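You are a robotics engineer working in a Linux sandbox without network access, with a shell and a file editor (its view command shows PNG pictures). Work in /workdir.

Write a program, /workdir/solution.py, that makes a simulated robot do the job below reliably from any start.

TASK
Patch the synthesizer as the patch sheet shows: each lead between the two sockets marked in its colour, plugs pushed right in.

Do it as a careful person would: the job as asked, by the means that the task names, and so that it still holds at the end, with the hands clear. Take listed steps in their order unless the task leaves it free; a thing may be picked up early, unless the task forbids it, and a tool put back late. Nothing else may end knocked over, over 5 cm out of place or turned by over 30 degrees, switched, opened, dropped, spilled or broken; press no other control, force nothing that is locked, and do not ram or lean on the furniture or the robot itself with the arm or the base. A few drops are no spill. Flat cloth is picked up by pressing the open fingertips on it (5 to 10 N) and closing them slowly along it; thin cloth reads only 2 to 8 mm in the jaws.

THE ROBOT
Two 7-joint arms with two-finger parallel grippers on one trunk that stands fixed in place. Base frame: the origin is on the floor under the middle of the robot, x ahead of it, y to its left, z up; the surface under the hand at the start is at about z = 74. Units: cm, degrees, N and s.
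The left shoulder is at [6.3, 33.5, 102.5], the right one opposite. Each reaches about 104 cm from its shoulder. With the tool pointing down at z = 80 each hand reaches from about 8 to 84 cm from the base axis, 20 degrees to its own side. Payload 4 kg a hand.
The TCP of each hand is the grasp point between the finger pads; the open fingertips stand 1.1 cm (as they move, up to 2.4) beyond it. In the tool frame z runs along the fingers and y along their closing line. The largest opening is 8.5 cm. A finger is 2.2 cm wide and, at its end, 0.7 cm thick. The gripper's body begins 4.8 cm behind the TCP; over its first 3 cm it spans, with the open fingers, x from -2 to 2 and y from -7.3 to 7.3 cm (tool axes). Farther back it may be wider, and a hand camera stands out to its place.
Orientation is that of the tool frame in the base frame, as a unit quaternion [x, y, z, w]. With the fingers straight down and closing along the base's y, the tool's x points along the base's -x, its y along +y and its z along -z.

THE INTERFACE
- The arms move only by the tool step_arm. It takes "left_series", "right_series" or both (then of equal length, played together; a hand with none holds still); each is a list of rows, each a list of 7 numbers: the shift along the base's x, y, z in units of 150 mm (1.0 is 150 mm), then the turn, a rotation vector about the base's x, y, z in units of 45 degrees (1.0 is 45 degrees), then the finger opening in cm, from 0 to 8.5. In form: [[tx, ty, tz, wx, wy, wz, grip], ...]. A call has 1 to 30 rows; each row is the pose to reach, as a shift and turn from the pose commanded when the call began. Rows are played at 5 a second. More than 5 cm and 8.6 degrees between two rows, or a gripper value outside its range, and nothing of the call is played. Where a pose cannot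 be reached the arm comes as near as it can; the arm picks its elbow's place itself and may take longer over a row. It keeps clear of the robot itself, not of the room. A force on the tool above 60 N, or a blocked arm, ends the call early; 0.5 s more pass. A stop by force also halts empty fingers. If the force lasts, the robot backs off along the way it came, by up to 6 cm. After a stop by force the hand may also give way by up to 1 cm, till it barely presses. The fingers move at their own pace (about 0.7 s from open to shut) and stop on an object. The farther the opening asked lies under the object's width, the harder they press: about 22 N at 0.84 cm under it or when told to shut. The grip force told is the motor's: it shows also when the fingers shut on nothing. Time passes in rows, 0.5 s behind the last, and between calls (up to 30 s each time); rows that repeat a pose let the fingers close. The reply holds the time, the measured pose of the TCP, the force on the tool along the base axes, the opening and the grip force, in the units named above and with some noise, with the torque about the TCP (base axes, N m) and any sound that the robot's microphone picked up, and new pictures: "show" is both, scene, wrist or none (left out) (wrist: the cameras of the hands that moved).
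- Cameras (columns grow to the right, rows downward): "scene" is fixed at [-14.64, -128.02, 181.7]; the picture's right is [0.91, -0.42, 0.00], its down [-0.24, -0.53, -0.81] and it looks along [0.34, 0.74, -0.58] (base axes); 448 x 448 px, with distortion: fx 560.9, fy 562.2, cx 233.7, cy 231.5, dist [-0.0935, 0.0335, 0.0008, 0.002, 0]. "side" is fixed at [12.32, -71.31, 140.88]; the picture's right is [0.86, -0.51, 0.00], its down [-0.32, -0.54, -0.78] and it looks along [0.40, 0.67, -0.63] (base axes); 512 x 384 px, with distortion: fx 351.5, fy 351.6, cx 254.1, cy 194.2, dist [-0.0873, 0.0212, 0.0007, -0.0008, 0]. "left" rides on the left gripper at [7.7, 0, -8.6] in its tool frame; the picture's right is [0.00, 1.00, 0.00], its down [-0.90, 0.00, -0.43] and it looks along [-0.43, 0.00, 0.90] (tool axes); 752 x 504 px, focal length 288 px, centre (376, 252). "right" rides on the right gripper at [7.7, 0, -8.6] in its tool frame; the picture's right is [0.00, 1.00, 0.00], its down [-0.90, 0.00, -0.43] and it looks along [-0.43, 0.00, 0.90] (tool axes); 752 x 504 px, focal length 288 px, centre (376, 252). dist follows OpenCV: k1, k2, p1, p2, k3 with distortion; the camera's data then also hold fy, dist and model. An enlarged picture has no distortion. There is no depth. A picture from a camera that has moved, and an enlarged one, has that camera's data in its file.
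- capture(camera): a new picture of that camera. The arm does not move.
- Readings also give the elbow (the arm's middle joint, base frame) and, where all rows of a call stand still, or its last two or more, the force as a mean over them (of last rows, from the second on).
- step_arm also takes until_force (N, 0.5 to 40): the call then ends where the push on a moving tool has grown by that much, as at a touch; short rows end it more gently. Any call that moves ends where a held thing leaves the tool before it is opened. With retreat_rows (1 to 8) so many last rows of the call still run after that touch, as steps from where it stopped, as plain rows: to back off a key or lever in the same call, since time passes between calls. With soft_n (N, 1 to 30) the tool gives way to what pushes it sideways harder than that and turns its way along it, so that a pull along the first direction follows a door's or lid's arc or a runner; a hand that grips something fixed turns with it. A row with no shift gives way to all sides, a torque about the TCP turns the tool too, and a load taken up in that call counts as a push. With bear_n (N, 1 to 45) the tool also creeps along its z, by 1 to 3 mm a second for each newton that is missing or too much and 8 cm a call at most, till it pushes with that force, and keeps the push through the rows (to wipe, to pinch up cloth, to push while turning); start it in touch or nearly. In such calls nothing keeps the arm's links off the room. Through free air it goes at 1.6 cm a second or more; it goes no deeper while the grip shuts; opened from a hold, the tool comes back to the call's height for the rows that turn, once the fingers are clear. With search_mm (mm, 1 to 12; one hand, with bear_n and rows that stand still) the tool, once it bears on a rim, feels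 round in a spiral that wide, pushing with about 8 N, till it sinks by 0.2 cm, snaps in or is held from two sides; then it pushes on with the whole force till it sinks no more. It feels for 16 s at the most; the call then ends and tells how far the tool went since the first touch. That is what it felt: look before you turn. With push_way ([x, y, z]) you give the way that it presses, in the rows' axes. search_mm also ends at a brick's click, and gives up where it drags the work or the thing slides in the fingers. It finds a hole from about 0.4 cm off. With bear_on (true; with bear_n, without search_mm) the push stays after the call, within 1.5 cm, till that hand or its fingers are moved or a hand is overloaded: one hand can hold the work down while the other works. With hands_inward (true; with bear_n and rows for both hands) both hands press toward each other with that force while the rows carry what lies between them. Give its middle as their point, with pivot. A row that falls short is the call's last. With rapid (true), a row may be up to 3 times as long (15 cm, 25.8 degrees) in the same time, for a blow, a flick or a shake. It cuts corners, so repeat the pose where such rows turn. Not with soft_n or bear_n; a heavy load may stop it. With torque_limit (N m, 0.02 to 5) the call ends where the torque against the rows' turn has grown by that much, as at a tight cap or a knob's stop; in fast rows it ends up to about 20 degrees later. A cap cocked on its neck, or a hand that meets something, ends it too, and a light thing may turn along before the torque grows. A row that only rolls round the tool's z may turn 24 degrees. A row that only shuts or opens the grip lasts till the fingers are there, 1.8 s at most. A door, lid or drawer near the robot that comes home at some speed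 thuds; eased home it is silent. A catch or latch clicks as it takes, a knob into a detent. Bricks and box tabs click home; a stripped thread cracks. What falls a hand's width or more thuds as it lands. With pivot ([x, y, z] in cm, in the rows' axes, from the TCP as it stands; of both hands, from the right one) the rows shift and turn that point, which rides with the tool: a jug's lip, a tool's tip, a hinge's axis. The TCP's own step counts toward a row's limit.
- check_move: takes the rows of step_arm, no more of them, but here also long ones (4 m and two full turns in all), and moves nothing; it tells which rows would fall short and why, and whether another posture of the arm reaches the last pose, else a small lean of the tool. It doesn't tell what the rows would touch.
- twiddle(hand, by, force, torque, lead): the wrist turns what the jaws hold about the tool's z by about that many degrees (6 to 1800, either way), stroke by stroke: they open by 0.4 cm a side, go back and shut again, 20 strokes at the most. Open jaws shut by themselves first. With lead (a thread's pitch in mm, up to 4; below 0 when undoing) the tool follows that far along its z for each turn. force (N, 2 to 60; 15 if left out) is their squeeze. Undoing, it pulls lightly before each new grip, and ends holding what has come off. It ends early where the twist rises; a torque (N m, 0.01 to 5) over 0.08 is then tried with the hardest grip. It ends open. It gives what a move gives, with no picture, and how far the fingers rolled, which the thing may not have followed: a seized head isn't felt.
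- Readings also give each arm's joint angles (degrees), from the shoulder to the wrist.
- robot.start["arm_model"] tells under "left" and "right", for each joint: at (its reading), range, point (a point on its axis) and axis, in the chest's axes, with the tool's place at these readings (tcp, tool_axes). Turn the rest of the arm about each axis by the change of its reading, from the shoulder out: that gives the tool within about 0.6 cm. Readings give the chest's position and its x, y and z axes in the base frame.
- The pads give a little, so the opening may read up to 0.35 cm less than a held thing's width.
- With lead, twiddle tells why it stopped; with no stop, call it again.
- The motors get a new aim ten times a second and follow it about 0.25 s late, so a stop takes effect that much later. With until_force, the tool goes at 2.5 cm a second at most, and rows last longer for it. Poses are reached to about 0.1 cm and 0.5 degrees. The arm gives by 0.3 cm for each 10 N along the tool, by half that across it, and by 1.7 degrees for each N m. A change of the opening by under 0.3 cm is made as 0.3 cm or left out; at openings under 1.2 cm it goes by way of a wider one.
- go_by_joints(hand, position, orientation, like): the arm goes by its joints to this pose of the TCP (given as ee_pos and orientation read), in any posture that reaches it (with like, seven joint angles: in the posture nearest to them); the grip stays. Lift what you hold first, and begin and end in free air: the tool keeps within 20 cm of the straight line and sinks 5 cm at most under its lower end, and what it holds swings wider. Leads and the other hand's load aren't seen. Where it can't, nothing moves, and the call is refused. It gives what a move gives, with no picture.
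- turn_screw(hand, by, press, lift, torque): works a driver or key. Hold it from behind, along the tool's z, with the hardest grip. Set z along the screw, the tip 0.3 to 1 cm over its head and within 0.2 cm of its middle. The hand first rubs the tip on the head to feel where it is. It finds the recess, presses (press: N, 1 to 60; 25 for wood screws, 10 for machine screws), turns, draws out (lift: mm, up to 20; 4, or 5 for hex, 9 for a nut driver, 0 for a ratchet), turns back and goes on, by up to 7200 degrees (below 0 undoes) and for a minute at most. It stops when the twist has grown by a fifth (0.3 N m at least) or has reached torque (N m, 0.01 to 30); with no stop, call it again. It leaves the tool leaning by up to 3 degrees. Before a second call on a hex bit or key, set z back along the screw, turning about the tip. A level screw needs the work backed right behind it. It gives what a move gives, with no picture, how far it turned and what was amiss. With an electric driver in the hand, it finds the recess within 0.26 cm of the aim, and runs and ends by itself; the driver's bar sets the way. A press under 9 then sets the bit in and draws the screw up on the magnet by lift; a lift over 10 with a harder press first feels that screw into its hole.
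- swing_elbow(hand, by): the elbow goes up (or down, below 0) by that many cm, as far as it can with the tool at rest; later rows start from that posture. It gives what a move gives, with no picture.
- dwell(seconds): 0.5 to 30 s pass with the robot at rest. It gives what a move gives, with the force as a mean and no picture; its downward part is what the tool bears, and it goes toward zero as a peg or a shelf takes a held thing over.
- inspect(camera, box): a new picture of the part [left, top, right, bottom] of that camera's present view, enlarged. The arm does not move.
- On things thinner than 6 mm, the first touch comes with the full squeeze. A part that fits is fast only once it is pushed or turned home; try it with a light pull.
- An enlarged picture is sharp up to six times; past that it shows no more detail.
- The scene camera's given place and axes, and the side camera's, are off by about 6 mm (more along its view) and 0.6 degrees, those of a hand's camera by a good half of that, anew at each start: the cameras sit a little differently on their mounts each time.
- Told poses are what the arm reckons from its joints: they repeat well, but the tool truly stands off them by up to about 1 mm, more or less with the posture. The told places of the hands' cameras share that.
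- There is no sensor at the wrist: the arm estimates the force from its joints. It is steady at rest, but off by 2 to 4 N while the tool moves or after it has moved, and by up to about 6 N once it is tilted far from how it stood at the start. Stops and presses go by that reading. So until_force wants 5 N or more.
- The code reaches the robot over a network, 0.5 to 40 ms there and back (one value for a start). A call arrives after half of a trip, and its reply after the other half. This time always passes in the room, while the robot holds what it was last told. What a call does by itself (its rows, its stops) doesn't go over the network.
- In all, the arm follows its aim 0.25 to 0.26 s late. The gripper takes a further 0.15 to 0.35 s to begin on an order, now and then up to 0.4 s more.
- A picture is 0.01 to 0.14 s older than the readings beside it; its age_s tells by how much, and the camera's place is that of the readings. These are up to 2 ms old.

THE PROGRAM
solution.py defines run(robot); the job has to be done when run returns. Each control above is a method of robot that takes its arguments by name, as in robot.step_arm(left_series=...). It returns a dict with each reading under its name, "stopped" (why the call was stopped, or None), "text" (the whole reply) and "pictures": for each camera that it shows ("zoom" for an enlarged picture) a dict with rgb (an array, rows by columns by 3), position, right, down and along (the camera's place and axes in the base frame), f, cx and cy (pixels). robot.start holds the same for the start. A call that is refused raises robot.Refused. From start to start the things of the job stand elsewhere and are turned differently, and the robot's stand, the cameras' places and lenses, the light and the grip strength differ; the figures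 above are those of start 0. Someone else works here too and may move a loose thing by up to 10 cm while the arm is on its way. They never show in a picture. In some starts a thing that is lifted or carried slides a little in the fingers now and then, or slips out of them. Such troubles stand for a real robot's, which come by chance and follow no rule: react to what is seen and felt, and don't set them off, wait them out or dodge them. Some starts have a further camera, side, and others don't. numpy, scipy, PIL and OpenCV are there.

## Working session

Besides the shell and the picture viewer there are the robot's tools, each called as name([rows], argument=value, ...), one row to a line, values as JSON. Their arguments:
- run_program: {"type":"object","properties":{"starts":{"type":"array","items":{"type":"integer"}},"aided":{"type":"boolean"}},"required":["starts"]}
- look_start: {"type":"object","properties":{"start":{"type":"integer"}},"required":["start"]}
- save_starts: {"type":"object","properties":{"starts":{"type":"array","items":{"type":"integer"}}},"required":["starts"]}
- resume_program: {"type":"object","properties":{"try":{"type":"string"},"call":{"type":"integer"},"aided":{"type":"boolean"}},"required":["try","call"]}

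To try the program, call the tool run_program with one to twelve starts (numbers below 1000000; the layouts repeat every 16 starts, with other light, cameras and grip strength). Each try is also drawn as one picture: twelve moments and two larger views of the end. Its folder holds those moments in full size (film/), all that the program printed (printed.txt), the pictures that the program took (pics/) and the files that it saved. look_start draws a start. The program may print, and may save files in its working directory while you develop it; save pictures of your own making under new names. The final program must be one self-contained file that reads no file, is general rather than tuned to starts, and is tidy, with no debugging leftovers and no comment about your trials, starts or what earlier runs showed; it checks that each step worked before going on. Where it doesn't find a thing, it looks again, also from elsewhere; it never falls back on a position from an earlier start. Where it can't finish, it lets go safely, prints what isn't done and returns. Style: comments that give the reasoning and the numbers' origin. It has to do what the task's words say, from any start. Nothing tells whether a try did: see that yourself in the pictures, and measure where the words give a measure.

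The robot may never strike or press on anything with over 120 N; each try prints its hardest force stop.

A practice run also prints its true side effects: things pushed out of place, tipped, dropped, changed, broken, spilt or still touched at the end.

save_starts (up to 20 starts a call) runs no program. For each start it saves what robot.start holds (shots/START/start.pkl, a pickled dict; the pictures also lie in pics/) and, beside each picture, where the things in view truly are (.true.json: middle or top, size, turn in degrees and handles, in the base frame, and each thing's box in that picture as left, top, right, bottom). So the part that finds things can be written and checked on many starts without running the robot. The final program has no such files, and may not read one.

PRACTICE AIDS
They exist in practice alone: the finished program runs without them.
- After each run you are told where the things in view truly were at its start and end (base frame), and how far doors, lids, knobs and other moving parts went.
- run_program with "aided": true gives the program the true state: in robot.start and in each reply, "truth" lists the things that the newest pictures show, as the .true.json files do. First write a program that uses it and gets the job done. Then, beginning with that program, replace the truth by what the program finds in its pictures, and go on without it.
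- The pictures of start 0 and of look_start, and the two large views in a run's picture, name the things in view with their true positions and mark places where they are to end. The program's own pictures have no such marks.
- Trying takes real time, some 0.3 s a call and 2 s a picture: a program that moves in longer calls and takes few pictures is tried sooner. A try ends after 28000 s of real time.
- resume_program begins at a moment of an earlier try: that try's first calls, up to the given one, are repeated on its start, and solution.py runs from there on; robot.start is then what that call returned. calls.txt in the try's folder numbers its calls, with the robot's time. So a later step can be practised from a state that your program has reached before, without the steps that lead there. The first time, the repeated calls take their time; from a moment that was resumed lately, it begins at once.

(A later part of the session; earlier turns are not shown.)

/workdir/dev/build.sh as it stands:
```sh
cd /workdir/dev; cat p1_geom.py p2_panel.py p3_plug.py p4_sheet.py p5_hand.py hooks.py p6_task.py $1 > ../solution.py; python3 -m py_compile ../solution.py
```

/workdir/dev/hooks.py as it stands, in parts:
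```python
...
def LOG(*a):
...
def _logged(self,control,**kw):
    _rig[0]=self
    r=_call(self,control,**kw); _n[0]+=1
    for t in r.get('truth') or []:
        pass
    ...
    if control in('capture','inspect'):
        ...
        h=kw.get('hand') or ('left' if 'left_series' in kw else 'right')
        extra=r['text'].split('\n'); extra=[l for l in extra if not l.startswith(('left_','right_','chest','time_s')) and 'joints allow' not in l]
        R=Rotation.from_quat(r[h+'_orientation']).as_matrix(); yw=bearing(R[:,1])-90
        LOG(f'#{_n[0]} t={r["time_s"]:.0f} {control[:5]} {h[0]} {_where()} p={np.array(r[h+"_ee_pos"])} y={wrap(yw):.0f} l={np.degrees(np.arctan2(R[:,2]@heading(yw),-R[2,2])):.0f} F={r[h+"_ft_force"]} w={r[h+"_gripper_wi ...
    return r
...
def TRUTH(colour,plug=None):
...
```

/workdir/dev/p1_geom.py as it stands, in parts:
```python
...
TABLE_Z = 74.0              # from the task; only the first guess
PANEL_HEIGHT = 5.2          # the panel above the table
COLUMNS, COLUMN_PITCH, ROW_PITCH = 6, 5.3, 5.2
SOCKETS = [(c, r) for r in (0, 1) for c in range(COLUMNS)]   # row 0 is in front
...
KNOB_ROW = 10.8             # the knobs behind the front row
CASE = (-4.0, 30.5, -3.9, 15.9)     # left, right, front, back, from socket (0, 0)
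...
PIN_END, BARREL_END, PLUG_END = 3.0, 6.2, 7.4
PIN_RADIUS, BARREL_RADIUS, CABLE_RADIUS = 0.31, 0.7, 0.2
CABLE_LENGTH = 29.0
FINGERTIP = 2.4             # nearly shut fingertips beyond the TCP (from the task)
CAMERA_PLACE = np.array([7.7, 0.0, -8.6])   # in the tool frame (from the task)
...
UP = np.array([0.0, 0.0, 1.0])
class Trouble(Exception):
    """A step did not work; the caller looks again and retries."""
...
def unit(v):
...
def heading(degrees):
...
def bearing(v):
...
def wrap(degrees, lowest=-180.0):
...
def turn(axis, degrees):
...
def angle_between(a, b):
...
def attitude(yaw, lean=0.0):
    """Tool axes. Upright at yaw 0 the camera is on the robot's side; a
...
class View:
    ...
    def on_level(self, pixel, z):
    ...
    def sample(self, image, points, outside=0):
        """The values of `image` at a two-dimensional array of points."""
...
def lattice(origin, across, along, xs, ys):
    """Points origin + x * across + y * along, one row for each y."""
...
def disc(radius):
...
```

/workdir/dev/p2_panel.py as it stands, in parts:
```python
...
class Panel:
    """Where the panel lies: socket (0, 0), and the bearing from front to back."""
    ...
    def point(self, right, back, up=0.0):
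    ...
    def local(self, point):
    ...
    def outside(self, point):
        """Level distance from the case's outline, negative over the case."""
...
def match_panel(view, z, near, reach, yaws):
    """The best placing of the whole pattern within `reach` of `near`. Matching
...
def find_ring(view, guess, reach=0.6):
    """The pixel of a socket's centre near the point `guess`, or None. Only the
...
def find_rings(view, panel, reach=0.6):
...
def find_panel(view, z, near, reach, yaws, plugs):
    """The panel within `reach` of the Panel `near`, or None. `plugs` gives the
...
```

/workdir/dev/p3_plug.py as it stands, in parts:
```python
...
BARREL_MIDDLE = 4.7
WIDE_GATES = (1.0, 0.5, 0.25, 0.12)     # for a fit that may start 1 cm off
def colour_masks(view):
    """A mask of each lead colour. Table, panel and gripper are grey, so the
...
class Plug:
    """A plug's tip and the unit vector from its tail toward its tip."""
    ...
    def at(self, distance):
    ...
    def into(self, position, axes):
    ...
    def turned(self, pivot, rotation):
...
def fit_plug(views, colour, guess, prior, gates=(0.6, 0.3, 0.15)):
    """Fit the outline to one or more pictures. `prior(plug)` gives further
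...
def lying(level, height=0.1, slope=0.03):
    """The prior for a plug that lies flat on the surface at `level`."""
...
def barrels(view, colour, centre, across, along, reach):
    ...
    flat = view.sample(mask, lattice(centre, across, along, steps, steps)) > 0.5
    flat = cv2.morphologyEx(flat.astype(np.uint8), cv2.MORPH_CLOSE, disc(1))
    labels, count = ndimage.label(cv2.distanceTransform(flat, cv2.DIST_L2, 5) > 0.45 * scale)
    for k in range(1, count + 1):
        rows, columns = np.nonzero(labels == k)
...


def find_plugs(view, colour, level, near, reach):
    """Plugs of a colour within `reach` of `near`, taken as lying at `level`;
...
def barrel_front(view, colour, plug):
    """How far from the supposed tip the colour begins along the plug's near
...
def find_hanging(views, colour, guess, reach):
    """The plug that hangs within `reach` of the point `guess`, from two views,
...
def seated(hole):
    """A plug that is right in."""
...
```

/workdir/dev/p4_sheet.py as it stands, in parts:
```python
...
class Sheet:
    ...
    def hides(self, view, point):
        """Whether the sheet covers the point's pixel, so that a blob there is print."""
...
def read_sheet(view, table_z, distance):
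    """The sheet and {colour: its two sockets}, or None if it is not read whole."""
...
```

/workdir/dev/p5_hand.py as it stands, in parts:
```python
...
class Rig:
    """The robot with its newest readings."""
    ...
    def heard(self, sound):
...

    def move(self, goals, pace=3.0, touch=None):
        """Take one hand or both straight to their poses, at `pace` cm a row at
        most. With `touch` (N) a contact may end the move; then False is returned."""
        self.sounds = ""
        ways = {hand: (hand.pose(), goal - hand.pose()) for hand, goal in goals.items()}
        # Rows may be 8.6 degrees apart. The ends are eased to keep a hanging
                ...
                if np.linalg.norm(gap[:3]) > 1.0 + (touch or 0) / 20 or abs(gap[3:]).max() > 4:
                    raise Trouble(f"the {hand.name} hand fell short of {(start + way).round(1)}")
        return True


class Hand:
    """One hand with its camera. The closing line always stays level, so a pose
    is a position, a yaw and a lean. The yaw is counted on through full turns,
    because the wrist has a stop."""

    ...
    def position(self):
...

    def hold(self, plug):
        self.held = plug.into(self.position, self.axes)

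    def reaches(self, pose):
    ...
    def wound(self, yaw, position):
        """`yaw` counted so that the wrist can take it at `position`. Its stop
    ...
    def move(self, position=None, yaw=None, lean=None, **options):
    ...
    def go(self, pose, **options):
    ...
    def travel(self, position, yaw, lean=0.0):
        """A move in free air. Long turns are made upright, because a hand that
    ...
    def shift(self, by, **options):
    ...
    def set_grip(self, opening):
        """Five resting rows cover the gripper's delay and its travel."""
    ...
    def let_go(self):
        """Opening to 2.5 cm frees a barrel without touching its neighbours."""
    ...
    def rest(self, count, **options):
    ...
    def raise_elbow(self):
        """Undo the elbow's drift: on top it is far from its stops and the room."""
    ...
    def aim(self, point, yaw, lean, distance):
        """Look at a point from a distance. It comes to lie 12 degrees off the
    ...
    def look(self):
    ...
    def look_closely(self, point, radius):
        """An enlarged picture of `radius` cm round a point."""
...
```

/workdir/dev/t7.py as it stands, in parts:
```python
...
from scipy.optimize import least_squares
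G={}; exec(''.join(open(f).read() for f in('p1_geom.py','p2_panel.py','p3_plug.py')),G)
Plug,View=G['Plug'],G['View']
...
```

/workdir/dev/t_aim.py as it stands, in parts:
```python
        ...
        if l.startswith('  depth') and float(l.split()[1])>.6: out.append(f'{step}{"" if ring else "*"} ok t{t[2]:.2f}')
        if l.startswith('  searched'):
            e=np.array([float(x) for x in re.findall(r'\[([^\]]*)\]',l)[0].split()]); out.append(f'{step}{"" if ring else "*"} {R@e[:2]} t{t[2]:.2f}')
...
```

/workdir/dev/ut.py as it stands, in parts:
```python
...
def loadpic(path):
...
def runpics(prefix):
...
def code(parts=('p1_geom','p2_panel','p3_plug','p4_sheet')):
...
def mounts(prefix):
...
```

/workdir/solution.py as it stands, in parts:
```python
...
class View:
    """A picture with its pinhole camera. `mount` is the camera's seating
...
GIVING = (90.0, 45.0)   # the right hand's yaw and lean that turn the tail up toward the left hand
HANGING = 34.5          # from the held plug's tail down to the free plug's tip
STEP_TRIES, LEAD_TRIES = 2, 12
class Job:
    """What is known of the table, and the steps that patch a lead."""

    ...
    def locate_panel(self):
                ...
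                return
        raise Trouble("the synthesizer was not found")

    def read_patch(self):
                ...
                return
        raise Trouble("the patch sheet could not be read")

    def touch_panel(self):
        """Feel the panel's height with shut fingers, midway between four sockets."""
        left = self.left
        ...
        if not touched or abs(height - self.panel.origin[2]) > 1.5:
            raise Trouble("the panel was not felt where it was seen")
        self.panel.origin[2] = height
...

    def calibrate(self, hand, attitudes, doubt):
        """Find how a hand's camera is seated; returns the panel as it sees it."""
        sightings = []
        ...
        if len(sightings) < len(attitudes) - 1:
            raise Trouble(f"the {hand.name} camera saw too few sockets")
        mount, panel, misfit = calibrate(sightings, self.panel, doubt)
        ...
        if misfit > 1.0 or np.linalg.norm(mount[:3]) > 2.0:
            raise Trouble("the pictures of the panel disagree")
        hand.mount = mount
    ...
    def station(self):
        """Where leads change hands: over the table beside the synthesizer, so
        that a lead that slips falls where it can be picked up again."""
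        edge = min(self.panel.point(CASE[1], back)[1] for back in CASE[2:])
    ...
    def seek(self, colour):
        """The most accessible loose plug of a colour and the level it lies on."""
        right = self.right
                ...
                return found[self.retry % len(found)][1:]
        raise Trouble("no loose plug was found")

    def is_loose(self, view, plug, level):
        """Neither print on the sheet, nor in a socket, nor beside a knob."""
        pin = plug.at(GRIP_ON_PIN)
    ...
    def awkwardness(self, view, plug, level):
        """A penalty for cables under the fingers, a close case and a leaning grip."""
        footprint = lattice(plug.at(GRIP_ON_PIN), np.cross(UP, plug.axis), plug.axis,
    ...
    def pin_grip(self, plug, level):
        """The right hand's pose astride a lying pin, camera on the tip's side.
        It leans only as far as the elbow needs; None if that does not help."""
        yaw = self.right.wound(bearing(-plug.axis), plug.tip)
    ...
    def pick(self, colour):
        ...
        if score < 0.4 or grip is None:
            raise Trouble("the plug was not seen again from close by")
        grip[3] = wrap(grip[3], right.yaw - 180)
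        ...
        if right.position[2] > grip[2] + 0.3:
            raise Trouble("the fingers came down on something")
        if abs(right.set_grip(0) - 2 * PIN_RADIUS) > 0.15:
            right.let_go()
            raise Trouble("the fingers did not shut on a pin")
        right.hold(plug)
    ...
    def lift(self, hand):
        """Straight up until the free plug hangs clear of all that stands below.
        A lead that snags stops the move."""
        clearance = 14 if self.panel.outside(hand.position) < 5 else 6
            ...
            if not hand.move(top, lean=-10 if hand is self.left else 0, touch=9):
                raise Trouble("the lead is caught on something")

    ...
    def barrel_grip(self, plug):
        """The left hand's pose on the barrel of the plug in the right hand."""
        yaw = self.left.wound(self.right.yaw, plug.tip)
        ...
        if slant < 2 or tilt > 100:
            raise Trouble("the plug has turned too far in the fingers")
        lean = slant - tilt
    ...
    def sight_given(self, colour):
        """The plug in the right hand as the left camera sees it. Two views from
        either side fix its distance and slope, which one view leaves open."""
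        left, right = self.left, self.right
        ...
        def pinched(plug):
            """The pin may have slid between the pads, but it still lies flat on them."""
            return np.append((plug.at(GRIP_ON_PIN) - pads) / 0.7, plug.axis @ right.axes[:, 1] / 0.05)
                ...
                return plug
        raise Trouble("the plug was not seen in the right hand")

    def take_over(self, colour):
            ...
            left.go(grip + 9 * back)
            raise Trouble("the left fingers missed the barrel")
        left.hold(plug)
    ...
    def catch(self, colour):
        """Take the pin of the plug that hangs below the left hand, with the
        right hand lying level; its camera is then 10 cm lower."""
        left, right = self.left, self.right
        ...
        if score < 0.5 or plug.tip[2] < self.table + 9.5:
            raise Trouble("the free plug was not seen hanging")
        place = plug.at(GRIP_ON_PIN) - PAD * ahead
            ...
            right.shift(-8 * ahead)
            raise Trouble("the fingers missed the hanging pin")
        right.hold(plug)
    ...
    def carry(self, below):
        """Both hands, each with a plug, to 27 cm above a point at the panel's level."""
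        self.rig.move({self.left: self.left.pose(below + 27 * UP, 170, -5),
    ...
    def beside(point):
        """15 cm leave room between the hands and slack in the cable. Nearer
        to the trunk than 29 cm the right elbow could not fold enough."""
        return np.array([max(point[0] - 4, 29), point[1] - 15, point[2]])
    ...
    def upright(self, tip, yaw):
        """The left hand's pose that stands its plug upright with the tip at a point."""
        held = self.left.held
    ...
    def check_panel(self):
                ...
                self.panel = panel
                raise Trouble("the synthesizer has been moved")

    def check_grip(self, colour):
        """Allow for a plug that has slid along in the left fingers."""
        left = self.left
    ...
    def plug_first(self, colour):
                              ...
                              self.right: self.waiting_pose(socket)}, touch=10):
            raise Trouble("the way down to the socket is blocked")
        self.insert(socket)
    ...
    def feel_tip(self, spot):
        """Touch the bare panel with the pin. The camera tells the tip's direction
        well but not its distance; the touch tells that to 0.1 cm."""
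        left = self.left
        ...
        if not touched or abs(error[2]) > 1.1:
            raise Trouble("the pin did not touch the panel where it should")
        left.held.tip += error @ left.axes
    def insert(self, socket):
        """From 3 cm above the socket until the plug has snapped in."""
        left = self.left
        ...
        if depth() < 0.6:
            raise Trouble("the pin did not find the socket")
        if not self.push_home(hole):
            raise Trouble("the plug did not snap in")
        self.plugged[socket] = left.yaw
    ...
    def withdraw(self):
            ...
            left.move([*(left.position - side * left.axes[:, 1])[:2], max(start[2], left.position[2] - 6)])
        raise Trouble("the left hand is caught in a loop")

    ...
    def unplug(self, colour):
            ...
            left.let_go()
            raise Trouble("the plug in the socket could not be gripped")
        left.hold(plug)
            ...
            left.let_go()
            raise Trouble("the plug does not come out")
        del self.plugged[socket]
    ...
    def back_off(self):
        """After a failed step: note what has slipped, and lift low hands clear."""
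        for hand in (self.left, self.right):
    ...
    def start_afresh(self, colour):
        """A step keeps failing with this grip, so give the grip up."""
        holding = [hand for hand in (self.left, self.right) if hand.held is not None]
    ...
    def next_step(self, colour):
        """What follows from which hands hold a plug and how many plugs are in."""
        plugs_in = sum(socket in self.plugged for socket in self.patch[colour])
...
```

View /workdir/tmp/v.png

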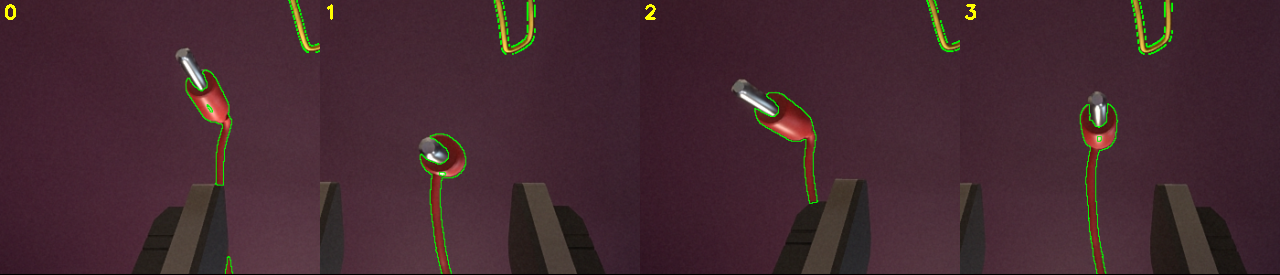

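```bash
cd /workdir/dev; python3 - <<'EOF'
s=open('p3_plug.py').read()
s=s.replace('''    flat = cv2.morphologyEx(flat.astype(np.uint8), cv2.MORPH_CLOSE, disc(1))
    labels, count = ndimage.label(cv2.distanceTransform(flat, cv2.DIST_L2, 5) > 0.45 * scale)
''','''    # Highlights leave holes in the colour, of up to 0.5 square cm.
    gaps, _ = ndimage.label(~flat)
    flat |= np.bincount(gaps.ravel())[gaps] < 0.5 * scale ** 2
    flat = cv2.morphologyEx(flat.astype(np.uint8), cv2.MORPH_CLOSE, disc(1))
    labels, count = ndimage.label(cv2.distanceTransform(flat, cv2.DIST_L2, 5) > 0.45 * scale)
''')
open('p3_plug.py','w').write(s)

s=open('p5_hand.py').read()
s=s.replace('''    def move(self, goals, pace=3.0, touch=None):
        """Take one hand or both straight to their poses, at `pace` cm a row at
        most. With `touch` (N) a contact may end the move; then False is returned."""
        self.sounds = ""
''','''    def move(self, goals, pace=3.0, touch=None, again=True):
        """Take one hand or both straight to their poses, at `pace` cm a row at
        most. With `touch` (N) a contact may end the move; then False is returned.
        A hand that falls short gets one more try."""
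        self.sounds = ""
''')
s=s.replace('''                    raise Trouble(f"the {hand.name} hand fell short of {(start + way).round(1)}")
''','''                    if again:
                        return self.move(goals, pace, touch, again=False)
                    raise Trouble(f"the {hand.name} hand fell short of {(start + way).round(1)}")
''')
s=s.replace('''    def hold(self, plug):
        self.held = plug.into(self.position, self.axes)
''','''    def hold(self, plug, gripped_at):
        """The pads have centred the plug and laid it flat between them."""
        seen = plug.into(self.position, self.axes)
        axis = unit(seen.axis * (1, 0, 1))
        self.held = Plug(seen.at(gripped_at) * (1, 0, 1) + gripped_at * axis, axis)
''')
s=s.replace('''

class Hand:''','''

def finger_drop(lean):
    """How far the shut fingertips' lower corner lies below the TCP."""
    return FINGERTIP * np.cos(np.radians(lean)) + 1.1 * np.sin(np.radians(abs(lean)))


class Hand:''')
open('p5_hand.py','w').write(s)

s=open('hooks.py').read()
s=s.replace("""w={r[h+"_gripper_width"]} q=""","""w={r[h+"_gripper_width"]} g={r[h+"_grip_force"]} q=""")
s=s.replace("""and 'joints allow' not in l]""","""and 'joints allow' not in l and not l.startswith('stops so far')]""")
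open('hooks.py','w').write(s)
EOF
cat > p6_task.py <<'EOF'


# ---------------------------------------------------------------------------
# The job
# ---------------------------------------------------------------------------
# Where the pads take a plug (cm from its tip). On the pin the 2.2 cm wide finger
# stays clear of the barrel. On the barrel the fingertips end 0.5 cm behind its
# face, so that they stay off the panel when the plug is right in.
GRIP_ON_PIN, GRIP_ON_BARREL = 1.35, 5.3
PAD = 1.2               # a point well within the pads, along the tool from the TCP
SLANT = 20.0            # the barrel crosses the left tool's axis, so the cable passes the palm
GIVING = (90.0, 45.0)   # the right hand's yaw and lean that turn the tail up toward the left hand
HANGING = 34.5          # from the held plug's tail down to the free plug's tip
STEP_TRIES, LEAD_TRIES = 3, 12


class Job:
    """What is known of the table, and the steps that patch a lead."""

    def __init__(self, robot):
        self.rig = Rig(robot)
        self.left, self.right = Hand(self.rig, "left"), Hand(self.rig, "right")
        self.table = TABLE_Z
        self.panel = self.sheet = None
        self.patch = {}         # colour: its two sockets, in the order of plugging
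        self.plugs = {}         # socket: the colour of the plug that is in it
        self.free_spot = None   # where the lead in hand was taken from
        self.retry = 0          # how often the present step has failed

    def choice(self, *options):
        """The first option at first, and another each time that the step has failed."""
        return options[self.retry % len(options)]

    # ----- Looking round -----------------------------------------------------
    def survey(self):
        left, right = self.left, self.right
        for hand in (right, left):
            hand.move([*hand.position[:2], self.table + 38], lean=0)
        right.move([right.position[0], min(right.position[1], -30), self.table + 38])
        self.locate_panel()
        self.read_patch()
        self.touch_panel()
        self.panel = self.calibrate(left, [(45, -10, 32), (90, 25, 28), (180, 0, 24),
                                           (215, 10, 28)], doubt=[3, 3, 0.05, 3])
        self.park_left()
        self.calibrate(right, [(100, 30, 32), (140, 20, 25), (110, 35, 23)], doubt=[0.1] * 4)

    def locate_panel(self):
        """It may stand anywhere in view, facing the robot more or less."""
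        z = self.table + PANEL_HEIGHT
        for x, y in np.roll([(42, 22), (48, 8), (45, 36), (42, -5)], -self.retry, 0):
            self.left.travel(np.array([x, y, self.table + 39]), 0)
            view = self.left.look()
            self.panel = find_panel(view, z, Panel([x - 2, y + 8, z], 0), 32, np.arange(-60, 61, 4), {})
            if self.panel and len(find_rings(view, self.panel)) >= 8:
                return
        raise Trouble("the synthesizer was not found")

    def read_patch(self):
        for back, right, lean in ((9, 16, 35), (5, 10, 35), (6, 23, 30), (0, 15, 42)):
            place = self.panel.point(right, back, 29)
            self.left.travel(place, max(self.panel.yaw, bearing(place - self.left.shoulder) + 10), lean)
            reading = read_sheet(self.left.look(), self.table, 45)
            if reading:
                self.sheet, patch = reading
                # Each lead gets its left plug first, so that its cable trails
                # behind the left hand, and the leads follow from left to right.
                pairs = {colour: sorted(pair) for colour, pair in patch.items()}
                self.patch = dict(sorted(pairs.items(), key=lambda item: (item[1][1][0], item[1][0])))
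                LOG(self.patch)
                return
        raise Trouble("the patch sheet could not be read")

    def touch_panel(self):
        """Feel the panel's height with shut fingers, midway between four sockets."""
        left = self.left
        left.grip = 0
        left.travel(self.panel.point(3.5 * COLUMN_PITCH, ROW_PITCH / 2, 14), 150)
        left.shift(-9 * UP, touch=6)
        touched = not left.shift(-4 * UP, pace=0.15, touch=5)
        height = left.position[2] - FINGERTIP
        left.shift(6 * UP)
        left.grip = 8.5
        left.shift(8 * UP)
        LOG('  touch', height)
        if not touched or abs(height - self.panel.origin[2]) > 1.5:
            raise Trouble("the panel was not felt where it was seen")
        self.panel.origin[2] = height
        self.table = height - PANEL_HEIGHT

    def calibrate(self, hand, attitudes, doubt):
        """Find how a hand's camera is seated; returns the panel as it sees it."""
        sightings = []
        for yaw, lean, distance in attitudes:
            view = hand.aim(self.panel.point(15, ROW_PITCH / 2), yaw, lean, distance)
            # Near the known place only: a cropped view might match a column off.
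            _, panel = match_panel(view, self.panel.origin[2], self.panel.middle(), 2.5,
                                   self.panel.yaw + np.arange(-4, 4.1))
            rings = find_rings(view, panel, 0.9)
            if len(rings) >= 6:
                sightings.append((view.picture, rings))
        if len(sightings) < len(attitudes) - 1:
            raise Trouble(f"the {hand.name} camera saw too few sockets")
        mount, panel, misfit = calibrate(sightings, self.panel, doubt)
        LOG('  mount', hand.name, mount.round(5).tolist(), panel.origin, panel.yaw, misfit)
        if misfit > 1.0 or np.linalg.norm(mount[:3]) > 2.0:
            raise Trouble("the pictures of the panel disagree")
        hand.mount = mount
        return panel

    def follow_panel(self):
        """The synthesizer is light: a cable or a person may have moved it, by
        10 cm at most. Returns how far its sockets have gone."""
        panel = find_panel(self.left.look(), self.panel.origin[2], self.panel, 12,
                           np.arange(-32, 33, 4), self.plugs)
        if panel is None:
            raise Trouble("the synthesizer's sockets were not seen")
        gone = max(np.linalg.norm(panel.socket(s) - self.panel.socket(s)) for s in SOCKETS)
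        LOG('  panel', gone)
        if gone > 0.25:     # less is within one picture's error
            self.panel = panel
        return gone

    def station(self):
        """Where leads change hands: over the table beside the synthesizer, so
        that a lead that slips falls where it can be picked up again."""
        edge = min(self.panel.point(CASE[1], back)[1] for back in CASE[2:])
        return np.array([np.clip(self.panel.middle()[0], 40, 48), edge - 14, self.table + 40])

    def park_left(self):
        self.left.travel(self.panel.point(2, 3, 36), 110)

    def park_right(self):
        self.right.travel(self.station() + (0, -16, -6), GIVING[0])

    # ----- Picking a lead up -------------------------------------------------
    def seek(self, colour):
        """The most accessible loose plug of a colour and the level it lies on."""
        right = self.right
        right.grip = 8.5
        middle = self.station() * (1, 1, 0) + self.table * UP
        looks = [(0, -12, 180), (-4, -30, 150), (2, 4, 130), (10, -14, 200), (0, 22, 130)]
        for x, y, yaw in np.roll(looks, -(self.retry // 2), 0):
            area = middle + (x, y, 0)
            view = right.aim(area, yaw, -5, 42)
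            right.raise_elbow()
            found = [(score - self.awkwardness(view, plug, level), plug, level)
                     for level in (self.table, self.panel.origin[2])
                     for score, plug in find_plugs(view, colour, level, area, 35)
                     if self.is_loose(view, plug, level)]
            LOG('  found', [(round(float(s), 2), p.tip, round(bearing(p.axis))) for s, p, _ in found])
            if found:
                return self.choice(*sorted(found, key=lambda entry: -entry[0]))[1:]
        raise Trouble("no loose plug was found")

    def is_loose(self, view, plug, level):
        """Neither print on the sheet, nor in a socket, nor beside a knob."""
        pin = plug.at(GRIP_ON_PIN)
        if self.sheet.hides(view, plug.middle()) or self.pin_grip(plug, level) is None:
            return False
        if level == self.table:
            return self.panel.outside(pin) > 2
        return self.panel.outside(pin) < 0 and self.panel.local(pin)[1] < KNOB_ROW - 4

    def awkwardness(self, view, plug, level):
        """A penalty for cables under the fingers, a close case and a leaning grip."""
        footprint = lattice(plug.at(GRIP_ON_PIN), np.cross(UP, plug.axis), plug.axis,
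                            np.linspace(-1.9, 1.9, 20), np.linspace(-1.3, 1.0, 12))
        clutter = sum(view.sample(mask, footprint).mean() for mask in colour_masks(view).values())
        return (4 * clutter + 0.1 * np.clip(8 - self.panel.outside(plug.tip), 0, 8)
                + 0.02 * abs(self.pin_grip(plug, level)[4]))

    def pin_grip(self, plug, level):
        """The right hand's pose astride a lying pin, camera on the tip's side.
        It leans only as far as the elbow needs; None if that does not help."""
        yaw = self.right.wound(bearing(-plug.axis), plug.tip)
        for lean in (0, -4, 4, -8, 8, -12, 12, -16, 16, -20, 20):
            # The fingertips reach 0.55 cm past the pin's middle, 0.15 short of the table.
            place = plug.at(GRIP_ON_PIN) - (FINGERTIP - 0.55) * attitude(yaw, lean)[:, 2]
            place[2] = max(place[2], level + 0.1 + finger_drop(lean))
            pose = self.right.pose(place, yaw, lean)
            if self.right.reaches(pose):
                return pose
        return None

    def pick(self, colour):
        right = self.right
        self.park_left()
        plug, level = self.seek(colour)
        grip = self.pin_grip(plug, level)
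        right.grip = 2.2
        right.move([*grip[:2], self.table + 30], grip[3], 0)
        views = []
        for side in (-5, 5):
            right.move(grip[:3] + 18 * UP + side * heading(grip[3] + 90), lean=grip[4])
            views.append(right.look_closely(plug.middle(), 6))
        plug, score = fit_plug(views, colour, plug, lying(level, 0.4, 0.15), gates=WIDE_GATES)
        LOG('  plug', plug.tip, plug.axis, score); TRUTH(colour, plug)
        grip = self.pin_grip(plug, level)
        if score < 0.4 or grip is None:
            raise Trouble("the plug was not seen again from close by")
        grip[3] = wrap(grip[3], right.yaw - 180)
        right.go(grip + (0, 0, 6, 0, 0))
        right.go(grip + (0, 0, 2, 0, 0), touch=7)
        right.go(grip, pace=0.4, touch=6)
        if right.position[2] > grip[2] + 0.3:
            raise Trouble("the fingers came down on something")
        if abs(right.set_grip(0) - 2 * PIN_RADIUS) > 0.15:
            right.let_go()
            raise Trouble("the fingers did not shut on a pin")
        right.hold(plug, GRIP_ON_PIN)
        self.free_spot = plug.at(PLUG_END) * (1, 1, 0) + self.table * UP

    def lift(self, hand):
        """Straight up until the free plug hangs clear of all that stands below.
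        A lead that snags stops the move."""
        clearance = 14 if self.panel.outside(hand.position) < 5 else 6
        height = self.table + HANGING + clearance
        if hand.position[2] < height - 2:
            top = np.array([np.clip(hand.position[0], 30, 48), hand.position[1], height])
            if not hand.move(top, lean=-10 if hand is self.left else 0, touch=9):
                raise Trouble("the lead is caught on something")

    # ----- From hand to hand -------------------------------------------------
    def barrel_grip(self, plug):
        """The left hand's pose on the barrel of the plug in the right hand."""
        yaw = self.left.wound(self.right.yaw, plug.tip)
        tilt = np.degrees(np.arctan2(-plug.axis @ heading(yaw), -plug.axis[2]))
        # The two tools must stay 67 degrees apart, or the left camera meets the right hand.
        slant = min(SLANT, tilt + self.right.lean - 67)
        if slant < -4 or tilt > 100:
            raise Trouble("the plug has turned too far in the fingers")
        lean = slant - tilt
        return self.left.pose(plug.at(GRIP_ON_BARREL) - PAD * attitude(yaw, lean)[:, 2], yaw, lean)

    def sight_given(self, colour):
        """The plug in the right hand as the left camera sees it. Two views from
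        either side fix its distance and slope, which one view leaves open."""
        left, right = self.left, self.right
        guess = right.plug
        pads = guess.at(GRIP_ON_PIN)
        lean = self.choice(-25, -40, -15)
        axes = attitude(right.yaw, lean)
        left.grip = 4.0
        views = []
        for side in (-5, 5):
            left.travel(pads + 4 * right.axes[:, 0] * -1 - 10 * axes[:, 2] + side * axes[:, 1], right.yaw, lean)
            views.append(left.look_closely(guess.middle(), 5))

        def pinched(plug):
            """The pin may have slid between the pads, but it still lies flat on them."""
            return np.append((plug.at(GRIP_ON_PIN) - pads) / 0.7, plug.axis @ right.axes[:, 1] / 0.05)

        best = (None, 0.0)
        for sag in (0, 20, -20, 45, 70):
            if best[1] < 0.75:
                start = guess.turned(pads, turn(right.axes[:, 1], sag))
                best = max(best, fit_plug(views, colour, start, pinched, gates=WIDE_GATES),
                           key=lambda fit: fit[1])
        if best[1] < 0.45:
            raise Trouble("the plug was not seen in the right hand")
        plug = best[0]; LOG('  handing', plug.tip - guess.tip, angle_between(plug.axis, guess.axis), best[1]); TRUTH(colour, plug)
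        return best[0]

    def take_over(self, colour):
        left, right = self.left, self.right
        plug = self.sight_given(colour)
        right.hold(plug, GRIP_ON_PIN)
        grip = self.barrel_grip(plug)
        back = np.append(-attitude(*grip[3:])[:, 2], (0, 0))
        left.go(grip + 8 * back)
        left.go(grip + 3 * back)
        if not left.go(grip, pace=0.6, touch=8) or abs(left.set_grip(0) - 2 * BARREL_RADIUS) > 0.2:
            left.set_grip(4.0)
            left.go(grip + 9 * back)
            raise Trouble("the left fingers missed the barrel")
        left.hold(plug, GRIP_ON_BARREL)
        right.let_go()
        right.shift(-7 * right.axes[:, 2])

    def hand_over_first(self, colour):
        self.lift(self.right)
        self.right.travel(self.station(), *GIVING)
        self.take_over(colour)

    def hand_over_second(self, colour):
        self.right.go(self.waiting_pose(self.patch[colour][0]))
        self.take_over(colour)
        self.park_right()

    def catch(self, colour):
        """Take the pin of the plug that hangs below the left hand, with the
        right hand lying level; its camera is then 10 cm lower."""
        left, right = self.left, self.right
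        right.grip = 4.0
        right.travel(self.station() + (-3, -14, -8), *GIVING)
        self.lift(left)
        # The cable leaves the fingers in a bow of 4.5 cm. Turning the left hand
        # turns a plug that hangs askew.
        yaw = self.choice(160, 70, 230)
        left.travel(self.station() + (-1, 5.5, 5) - 4.5 * heading(yaw), yaw, -25)
        tip = left.plug.at(PLUG_END) + 4.5 * heading(yaw) - HANGING * UP
        ahead = heading(GIVING[0])
        right.move(tip - 14 * ahead + 14 * UP, lean=60)
        views = []
        for side in (-4, 4):    # high enough that the fingers do not hide the tail
            right.move(tip - 11 * ahead + (side, 0, 4.5), lean=90)
            views.append(right.look_closely(tip + BARREL_MIDDLE * UP, 9))
        plug, score = find_hanging(views, colour, tip + BARREL_MIDDLE * UP, 9)
        if score < 0.5 or plug.tip[2] < self.table + 9.5:
            raise Trouble("the free plug was not seen hanging")
        LOG('  hanging', plug.tip - tip, score); TRUTH(colour, plug)
        # Square to the pin, but the wrist must not sink below the fingers.
        lean = 90 + np.degrees(np.arctan2(plug.axis @ ahead, -plug.axis[2]))
        if not 30 < lean < 102 or abs(plug.axis @ right.axes[:, 1]) > 0.6:
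            raise Trouble("the free plug hangs askew")
        lean = min(lean, 90)
        along = attitude(GIVING[0], lean)[:, 2]
        place = plug.at(GRIP_ON_PIN) - PAD * along
        right.move(place - 5 * along, lean=lean)
        right.move(place, pace=1)
        if abs(right.set_grip(0) - 2 * PIN_RADIUS) > 0.15:
            right.let_go()
            right.shift(-8 * along)
            raise Trouble("the fingers missed the hanging pin")
        right.hold(plug, GRIP_ON_PIN)
        # Both hands come to one height, which gives the cable slack.
        self.carry(self.station() * (1, 1, 0) + (0, 6, self.panel.origin[2]))

    # ----- Plugging in -------------------------------------------------------
    def carry(self, below):
        """Both hands, each with a plug, to 27 cm above a point at the panel's level."""
        self.rig.move({self.left: self.left.pose(below + 27 * UP, 180, -5),
                       self.right: self.right.pose(self.beside(below) + 23 * UP, *GIVING)})

    @staticmethod
    def beside(point):
        """15 cm leave room between the hands and slack in the cable. Nearer
        to the trunk than 29 cm the right elbow could not fold enough."""
        return np.array([max(point[0] - 4, 29), point[1] - 15, point[2]])

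    def waiting_pose(self, socket):
        return self.right.pose(self.beside(self.panel.socket(socket)) + 16 * UP, *GIVING)

    def upright(self, tip, yaw):
        """The left hand's pose that stands its plug upright with the tip at a point."""
        held = self.left.held
        lean = np.degrees(np.arctan2(held.axis[0], held.axis[2]))
        return self.left.pose(tip - attitude(yaw, lean) @ held.tip, yaw, lean)

    def way_in(self, colour, socket):
        """The left hand's yaw at a socket. The cable leaves the hand along this
        bearing and must head for its other end, or it winds round a finger.
        For the second plug it is turned toward the back, so that the loop
        falls away from the sockets that are still to come."""
        first, second = self.patch[colour]
        if socket == first:
            return self.choice(190, 170, 210)
        toward = bearing(self.panel.socket(first) - self.panel.socket(second))
        return wrap(toward, 0) - self.choice(40, 10, 60)

    def check_grip(self, colour):
        """Allow for a plug that has slid along in the left fingers."""
        left = self.left
        front = barrel_front(left.look_closely(left.plug.at(PIN_END), 4), colour, left.plug)
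        LOG('  front', front); TRUTH(colour, left.plug)
        if front is not None:
            left.held.tip -= (front - PIN_END) * left.held.axis

    def plug_first(self, colour):
        socket = self.patch[colour][0]
        self.carry(self.panel.socket(socket))
        self.follow_panel()
        self.check_grip(colour)
        above = self.upright(self.panel.socket(socket) + 3 * UP, self.way_in(colour, socket))
        if not self.rig.move({self.left: above, self.right: self.waiting_pose(socket)}, touch=10):
            raise Trouble("the way down to the socket is blocked")
        self.insert(colour, socket)

    def plug_second(self, colour):
        left = self.left
        first, socket = self.patch[colour]
        yaw = self.way_in(colour, socket)
        # As high as the cable allows, less 5 cm for its bends.
        span = np.linalg.norm(self.panel.socket(socket) - self.panel.socket(first))
        height = np.clip(np.sqrt(max(0, (CABLE_LENGTH - 5) ** 2 - span ** 2)) + 5, 13, 22)
        if not left.move(self.panel.socket(socket) + height * UP, yaw, 0, touch=9):
            raise Trouble("the cable does not reach")
        self.follow_panel()
        self.check_grip(colour)
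        if not left.go(self.upright(self.panel.socket(socket) + 3 * UP, yaw), touch=10):
            raise Trouble("the way down to the socket is blocked")
        self.insert(colour, socket)

    def sight_socket(self, socket):
        """The hole from close by. If a cable hides its ring, the other sockets serve."""
        hole = self.panel.socket(socket)
        view = self.left.look_closely(hole + 2 * UP, 5)
        pixel = find_ring(view, hole)
        TRUTH(None, self.left.plug)
        if pixel is not None:
            LOG('  ring', view.on_level(pixel, hole[2]) - hole)
            return view.on_level(pixel, hole[2])
        LOG('  ring None')
        if self.follow_panel() > 1:
            raise Trouble("the synthesizer has been moved")
        return self.panel.socket(socket)

    def feel_tip(self, spot):
        """Touch the bare panel with the pin. The camera tells the tip's direction
        well but not its distance; the touch tells that to 0.1 cm."""
        left = self.left
        left.go(self.upright(spot + 1.2 * UP, left.yaw), pace=1, touch=8)
        touched = not left.shift(-2.6 * UP, pace=0.2, touch=5)
        ray = left.plug.tip - left.position - left.axes @ CAMERA_PLACE
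        error = ray * (spot[2] - left.plug.tip[2]) / ray[2]
        LOG('  touch', error, left.held.tip)
        left.shift(0.8 * UP)
        if not touched or abs(error[2]) > 1.1:
            raise Trouble("the pin did not touch the panel where it should")
        left.held.tip += error @ left.axes

    def insert(self, colour, socket):
        """From 3 cm above the socket until the plug has snapped in."""
        left = self.left
        hole = self.sight_socket(socket)
        self.feel_tip(hole - 1.7 * heading(left.yaw + self.choice(0, 120, 240)))

        def depth():
            return hole[2] - left.plug.tip[2]

        left.go(self.upright(hole + 0.6 * UP, left.yaw), pace=1)
        # The pin slides in freely by 0.9 cm. Only then is it safe to push hard.
        left.shift(-2.6 * UP, pace=0.2, touch=6)
        LOG('  depth', depth())
        if depth() < 0.6:
            left.rest(3, bear_n=8, search_mm=6, push_way=[0, 0, -1])
            LOG('  searched', depth(), left.plug.tip - hole)
        if depth() < 0.6:
            raise Trouble("the pin did not find the socket")
        if not self.push_home(hole):
            raise Trouble("the plug did not snap in")
        self.plugs[socket] = colour
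        left.let_go()
        self.withdraw()

    def push_home(self, hole):
        """Push until the fingertips are all but on the panel. That is 0.7 cm past
        home, which the arm's give (0.3 cm for 10 N) turns into a firm push that
        cannot grow hard. If there is no snap the plug is askew or has slid in the
        fingers: the socket stands it upright for a new grip."""
        left = self.left
        for _ in range(3):
            left.move([*left.position[:2], hole[2] + finger_drop(left.lean) + 0.1], pace=0.25, touch=40)
            LOG('  pushed', hole[2] - left.plug.tip[2])
            if self.rig.heard("snap"):
                return True
            left.set_grip(2.5)
            left.go(self.upright(hole - 1.5 * UP, left.yaw), pace=1)
            if left.set_grip(0) < BARREL_RADIUS:
                break
        return False

    def withdraw(self):
        """Back the left hand off its plug and out of the loops. If a knuckle hooks
        one, the hand dips and turns out of it, rather than pull a plug out."""
        left = self.left
        left.shift(-6 * left.axes[:, 2], touch=10)
        low = left.pose()
        sideways = np.append(left.axes[:, 1], (0, 0))
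        for side, twist in ((0, 0), (6, -40), (-6, 40), (6, 40), (-6, -40)):
            if side:
                left.go(low + side * sideways + (0, 0, 0, twist, 0), touch=8)
            top = [*(left.position - 3 * left.axes[:, 2])[:2], self.panel.origin[2] + 24]
            if left.move(top, lean=0, touch=8):
                return
            left.go(low, touch=10)
        raise Trouble("the left hand is caught in a loop")

    # ----- When a step fails -------------------------------------------------
    def grip_standing(self, colour, socket):
        """Take a plug that stands in its socket with the left hand."""
        left = self.left
        yaw = self.way_in(colour, socket)
        self.park_right()
        left.grip = 3.0
        left.travel(self.panel.socket(socket) + 24 * UP, yaw)
        self.follow_panel()
        plug = seated(self.panel.socket(socket))
        along = attitude(yaw, SLANT)[:, 2]
        place = plug.at(GRIP_ON_BARREL) - PAD * along
        left.move(place - 7 * along, yaw, SLANT, touch=10)
        if not left.move(place, pace=0.6, touch=9) or abs(left.set_grip(0) - 2 * BARREL_RADIUS) > 0.2:
            left.let_go()
            raise Trouble("the plug in the socket could not be gripped")
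        left.hold(plug, GRIP_ON_BARREL)

    def unplug(self, colour):
        """The other plug has fallen, perhaps among the others. Pulling this one
        out again lets the lead hang free, as after the first hand-over."""
        socket = self.filled(colour)[0]
        self.grip_standing(colour, socket)
        if not self.left.shift(4.5 * UP, pace=0.3, touch=35):
            self.left.let_go()
            raise Trouble("the plug does not come out")
        del self.plugs[socket]

    def lay_down(self, hand):
        """Put a hanging lead on the table, drawing it out on the way down so that
        its plugs lie apart. Only the right hand reaches the lead's old place."""
        self.lift(hand)
        spot = self.station() * (1, 1, 0) + (-4, 0, self.table)
        if hand is self.right:
            spot[1] = min(spot[1], self.free_spot[1])
        hand.travel(spot + (16, 0, HANGING + 3), 90 if hand is self.left else 180)
        hand.shift(-8 * UP)
        hand.move(spot + 8 * UP, lean=-40 if hand is self.left else 0)
        hand.shift(-5 * UP, pace=0.5, touch=6)
        hand.let_go()
        hand.move(hand.position + 28 * UP, lean=0)

    def back_off(self):
        """After a failed step: note what has slipped, and lift low hands clear."""
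        left, right = self.left, self.right
        for hand in (left, right):
            hand.rest(4)
            if hand.held is not None and hand.opening < 0.4:
                hand.let_go()
        if left.position[2] < self.panel.origin[2] + 12:
            if left.held is None:
                self.withdraw()
            else:
                left.move([*left.position[:2], self.panel.origin[2] + 13], touch=25)
        if right.held is None and right.position[2] < self.table + 28:
            right.shift(-8 * right.axes[:, 2])
            right.move([*right.position[:2], self.table + 30], lean=min(right.lean, 45))

    def start_afresh(self, colour):
        """A step keeps failing with this grip, so give the grip up."""
        holding = [hand for hand in (self.left, self.right) if hand.held is not None]
        if len(holding) == 2:
            self.carry(self.station() * (1, 1, 0) + (0, 6, self.panel.origin[2]))
            self.left.let_go()
            self.left.shift(-8 * self.left.axes[:, 2])
            self.park_left()
        elif holding and self.filled(colour):
            holding[0].let_go()     # it hangs on its cable
            self.back_off()
        elif holding:
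            (self.park_right if holding[0] is self.left else self.park_left)()
            self.lay_down(holding[0])

    # ----- The whole ---------------------------------------------------------
    def filled(self, colour):
        return [socket for socket in self.patch[colour] if socket in self.plugs]

    def unfinished(self):
        return [colour for colour in self.patch if len(self.filled(colour)) < 2]

    def next_step(self, colour):
        """What follows from which hands hold a plug and how many plugs are in."""
        plugs_in = len(self.filled(colour))
        if plugs_in == 2:
            return None
        if self.left.held is not None:
            if plugs_in:
                return self.plug_second
            return self.catch if self.right.held is None else self.plug_first
        if self.right.held is not None:
            return self.hand_over_second if plugs_in else self.hand_over_first
        return self.unplug if plugs_in else self.pick

    def attempt(self, step, *arguments):
        """Whether a step worked; if not, say why."""
        try:
            LOG('STEP', *arguments, step.__name__)
            step(*arguments)
        except Trouble as trouble:
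            LOG('TROUBLE', *arguments, trouble)
            return False
        return True

    def patch_lead(self, colour):
        failures = collections.Counter()
        while (step := self.next_step(colour)) and failures.total() < LEAD_TRIES:
            self.retry = failures[step]
            if not self.attempt(step, colour):
                failures[step] += 1
                self.attempt(self.back_off)
                if self.next_step(colour) == step and failures[step] % STEP_TRIES == 0:
                    self.attempt(self.start_afresh, colour)
        for hand in (self.left, self.right):    # the next lead needs empty hands
            if hand.held is not None and not self.attempt(self.start_afresh, colour):
                hand.let_go()

    def inspect(self):
        """Look at every plug again, since a later cable may have tugged at it.
        Cables hide some from any one side, so the best of three views counts."""
        self.park_right()
        self.left.grip = 8.5
        gaps = dict.fromkeys(self.plugs, np.inf)
        for column, yaw in ((1.5, 200), (2.5, 60), (3.5, 150)):
            spot = self.panel.point(column * COLUMN_PITCH, ROW_PITCH / 2)
            self.left.aim(spot, yaw, 25, 36)
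            view = self.left.look_closely(spot, 14)
            for socket, colour in self.plugs.items():
                front = barrel_front(view, colour, seated(self.panel.socket(socket)))
                if front is not None:
                    gaps[socket] = min(gaps[socket], front - PIN_END)
            LOG('  gaps', {s: round(float(g), 2) for s, g in gaps.items()})
        return gaps


def run(robot):
    job = Job(robot)
    for job.retry in range(4):
        if job.attempt(job.survey):
            break
    else:
        print("Not done: the synthesizer and its patch sheet could not be made out.")
        return
    for colour in job.patch:
        job.patch_lead(colour)
    job.attempt(job.inspect)
    job.attempt(job.park_left)
    print(job.unfinished())
EOF
python3 - <<'EOF'
import numpy as np
exec(open('/workdir/dev/p1_geom.py').read())
print(attitude(90,45))
EOF
```

```text
[[-1.57009246e-16 -1.00000000e+00  1.57009246e-16]
 [-7.07106781e-01  2.22044605e-16  7.07106781e-01]
 [-7.07106781e-01  0.00000000e+00 -7.07106781e-01]]
```

```bash
cd /workdir/dev; python3 - <<'EOF'
s=open('p6_task.py').read()
s=s.replace('''        lean = self.choice(-25, -40, -15)
        axes = attitude(right.yaw, lean)
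''','''        lean = np.clip(SLANT - angle_between(guess.axis, -UP) + self.choice(0, 15, -20), -60, -5)
        axes = attitude(right.yaw, lean)
''')
s=s.replace('''            left.travel(pads + 4 * right.axes[:, 0] * -1 - 10 * axes[:, 2] + side * axes[:, 1], right.yaw, lean)
''','''            left.travel(guess.at(GRIP_ON_BARREL) + axes @ (0, side, -10), right.yaw, lean)
''')
open('p6_task.py','w').write(s)
EOF
cat build.sh; sh build.sh; python3 -m pyflakes ../solution.py 2>/dev/null | head; cat > t_loc.py <<'EOF'
from ut import *
G=code(); globals().update({k:v for k,v in G.items() if k[0]!='_'})
for run in ('012_start0','013_start1','013_start3','013_start6','013_start8'):
    P=runpics(run); m=mounts(run); f,l=list(P.values())[0]
    v=View(loadpic(f)); p=find_panel(v,79.2,Panel([40,30,79.2],0),32,np.arange(-60,61,4),{})
    print(l,p.origin,p.yaw,m['origin'],m['yaw'],len(find_rings(v,p)))
EOF
python3 t_loc.py
```

```text
cd /workdir/dev; cat p1_geom.py p2_panel.py p3_plug.py p4_sheet.py p5_hand.py hooks.py p6_task.py $1 > ../solution.py; python3 -m py_compile ../solution.py
#4 PIC left survey>locate_panel>look [43.75 33.94 79.2 ] -16.564570220155037 [44.04 33.76 79.17] -16.666781613349478 12
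#4 PIC left survey>locate_panel>look [34.28 37.39 79.2 ] 3.9866399105035444 [34.25 37.66 79.16] 4.057394663605259 12
#4 PIC left survey>locate_panel>look [31.85 37.51 79.2 ] 22.008816035321576 [31.6  37.7  79.16] 22.10808541794133 12
#4 PIC left survey>locate_panel>look [38.75 34.89 79.2 ] -5.727896827126187 [38.84 34.84 79.14] -5.79379028783285 12
#4 PIC left survey>locate_panel>look [30.27 35.84 79.2 ] 15.269611504192149 [30.94 35.51 79.24] 15.311327263284948 12
```

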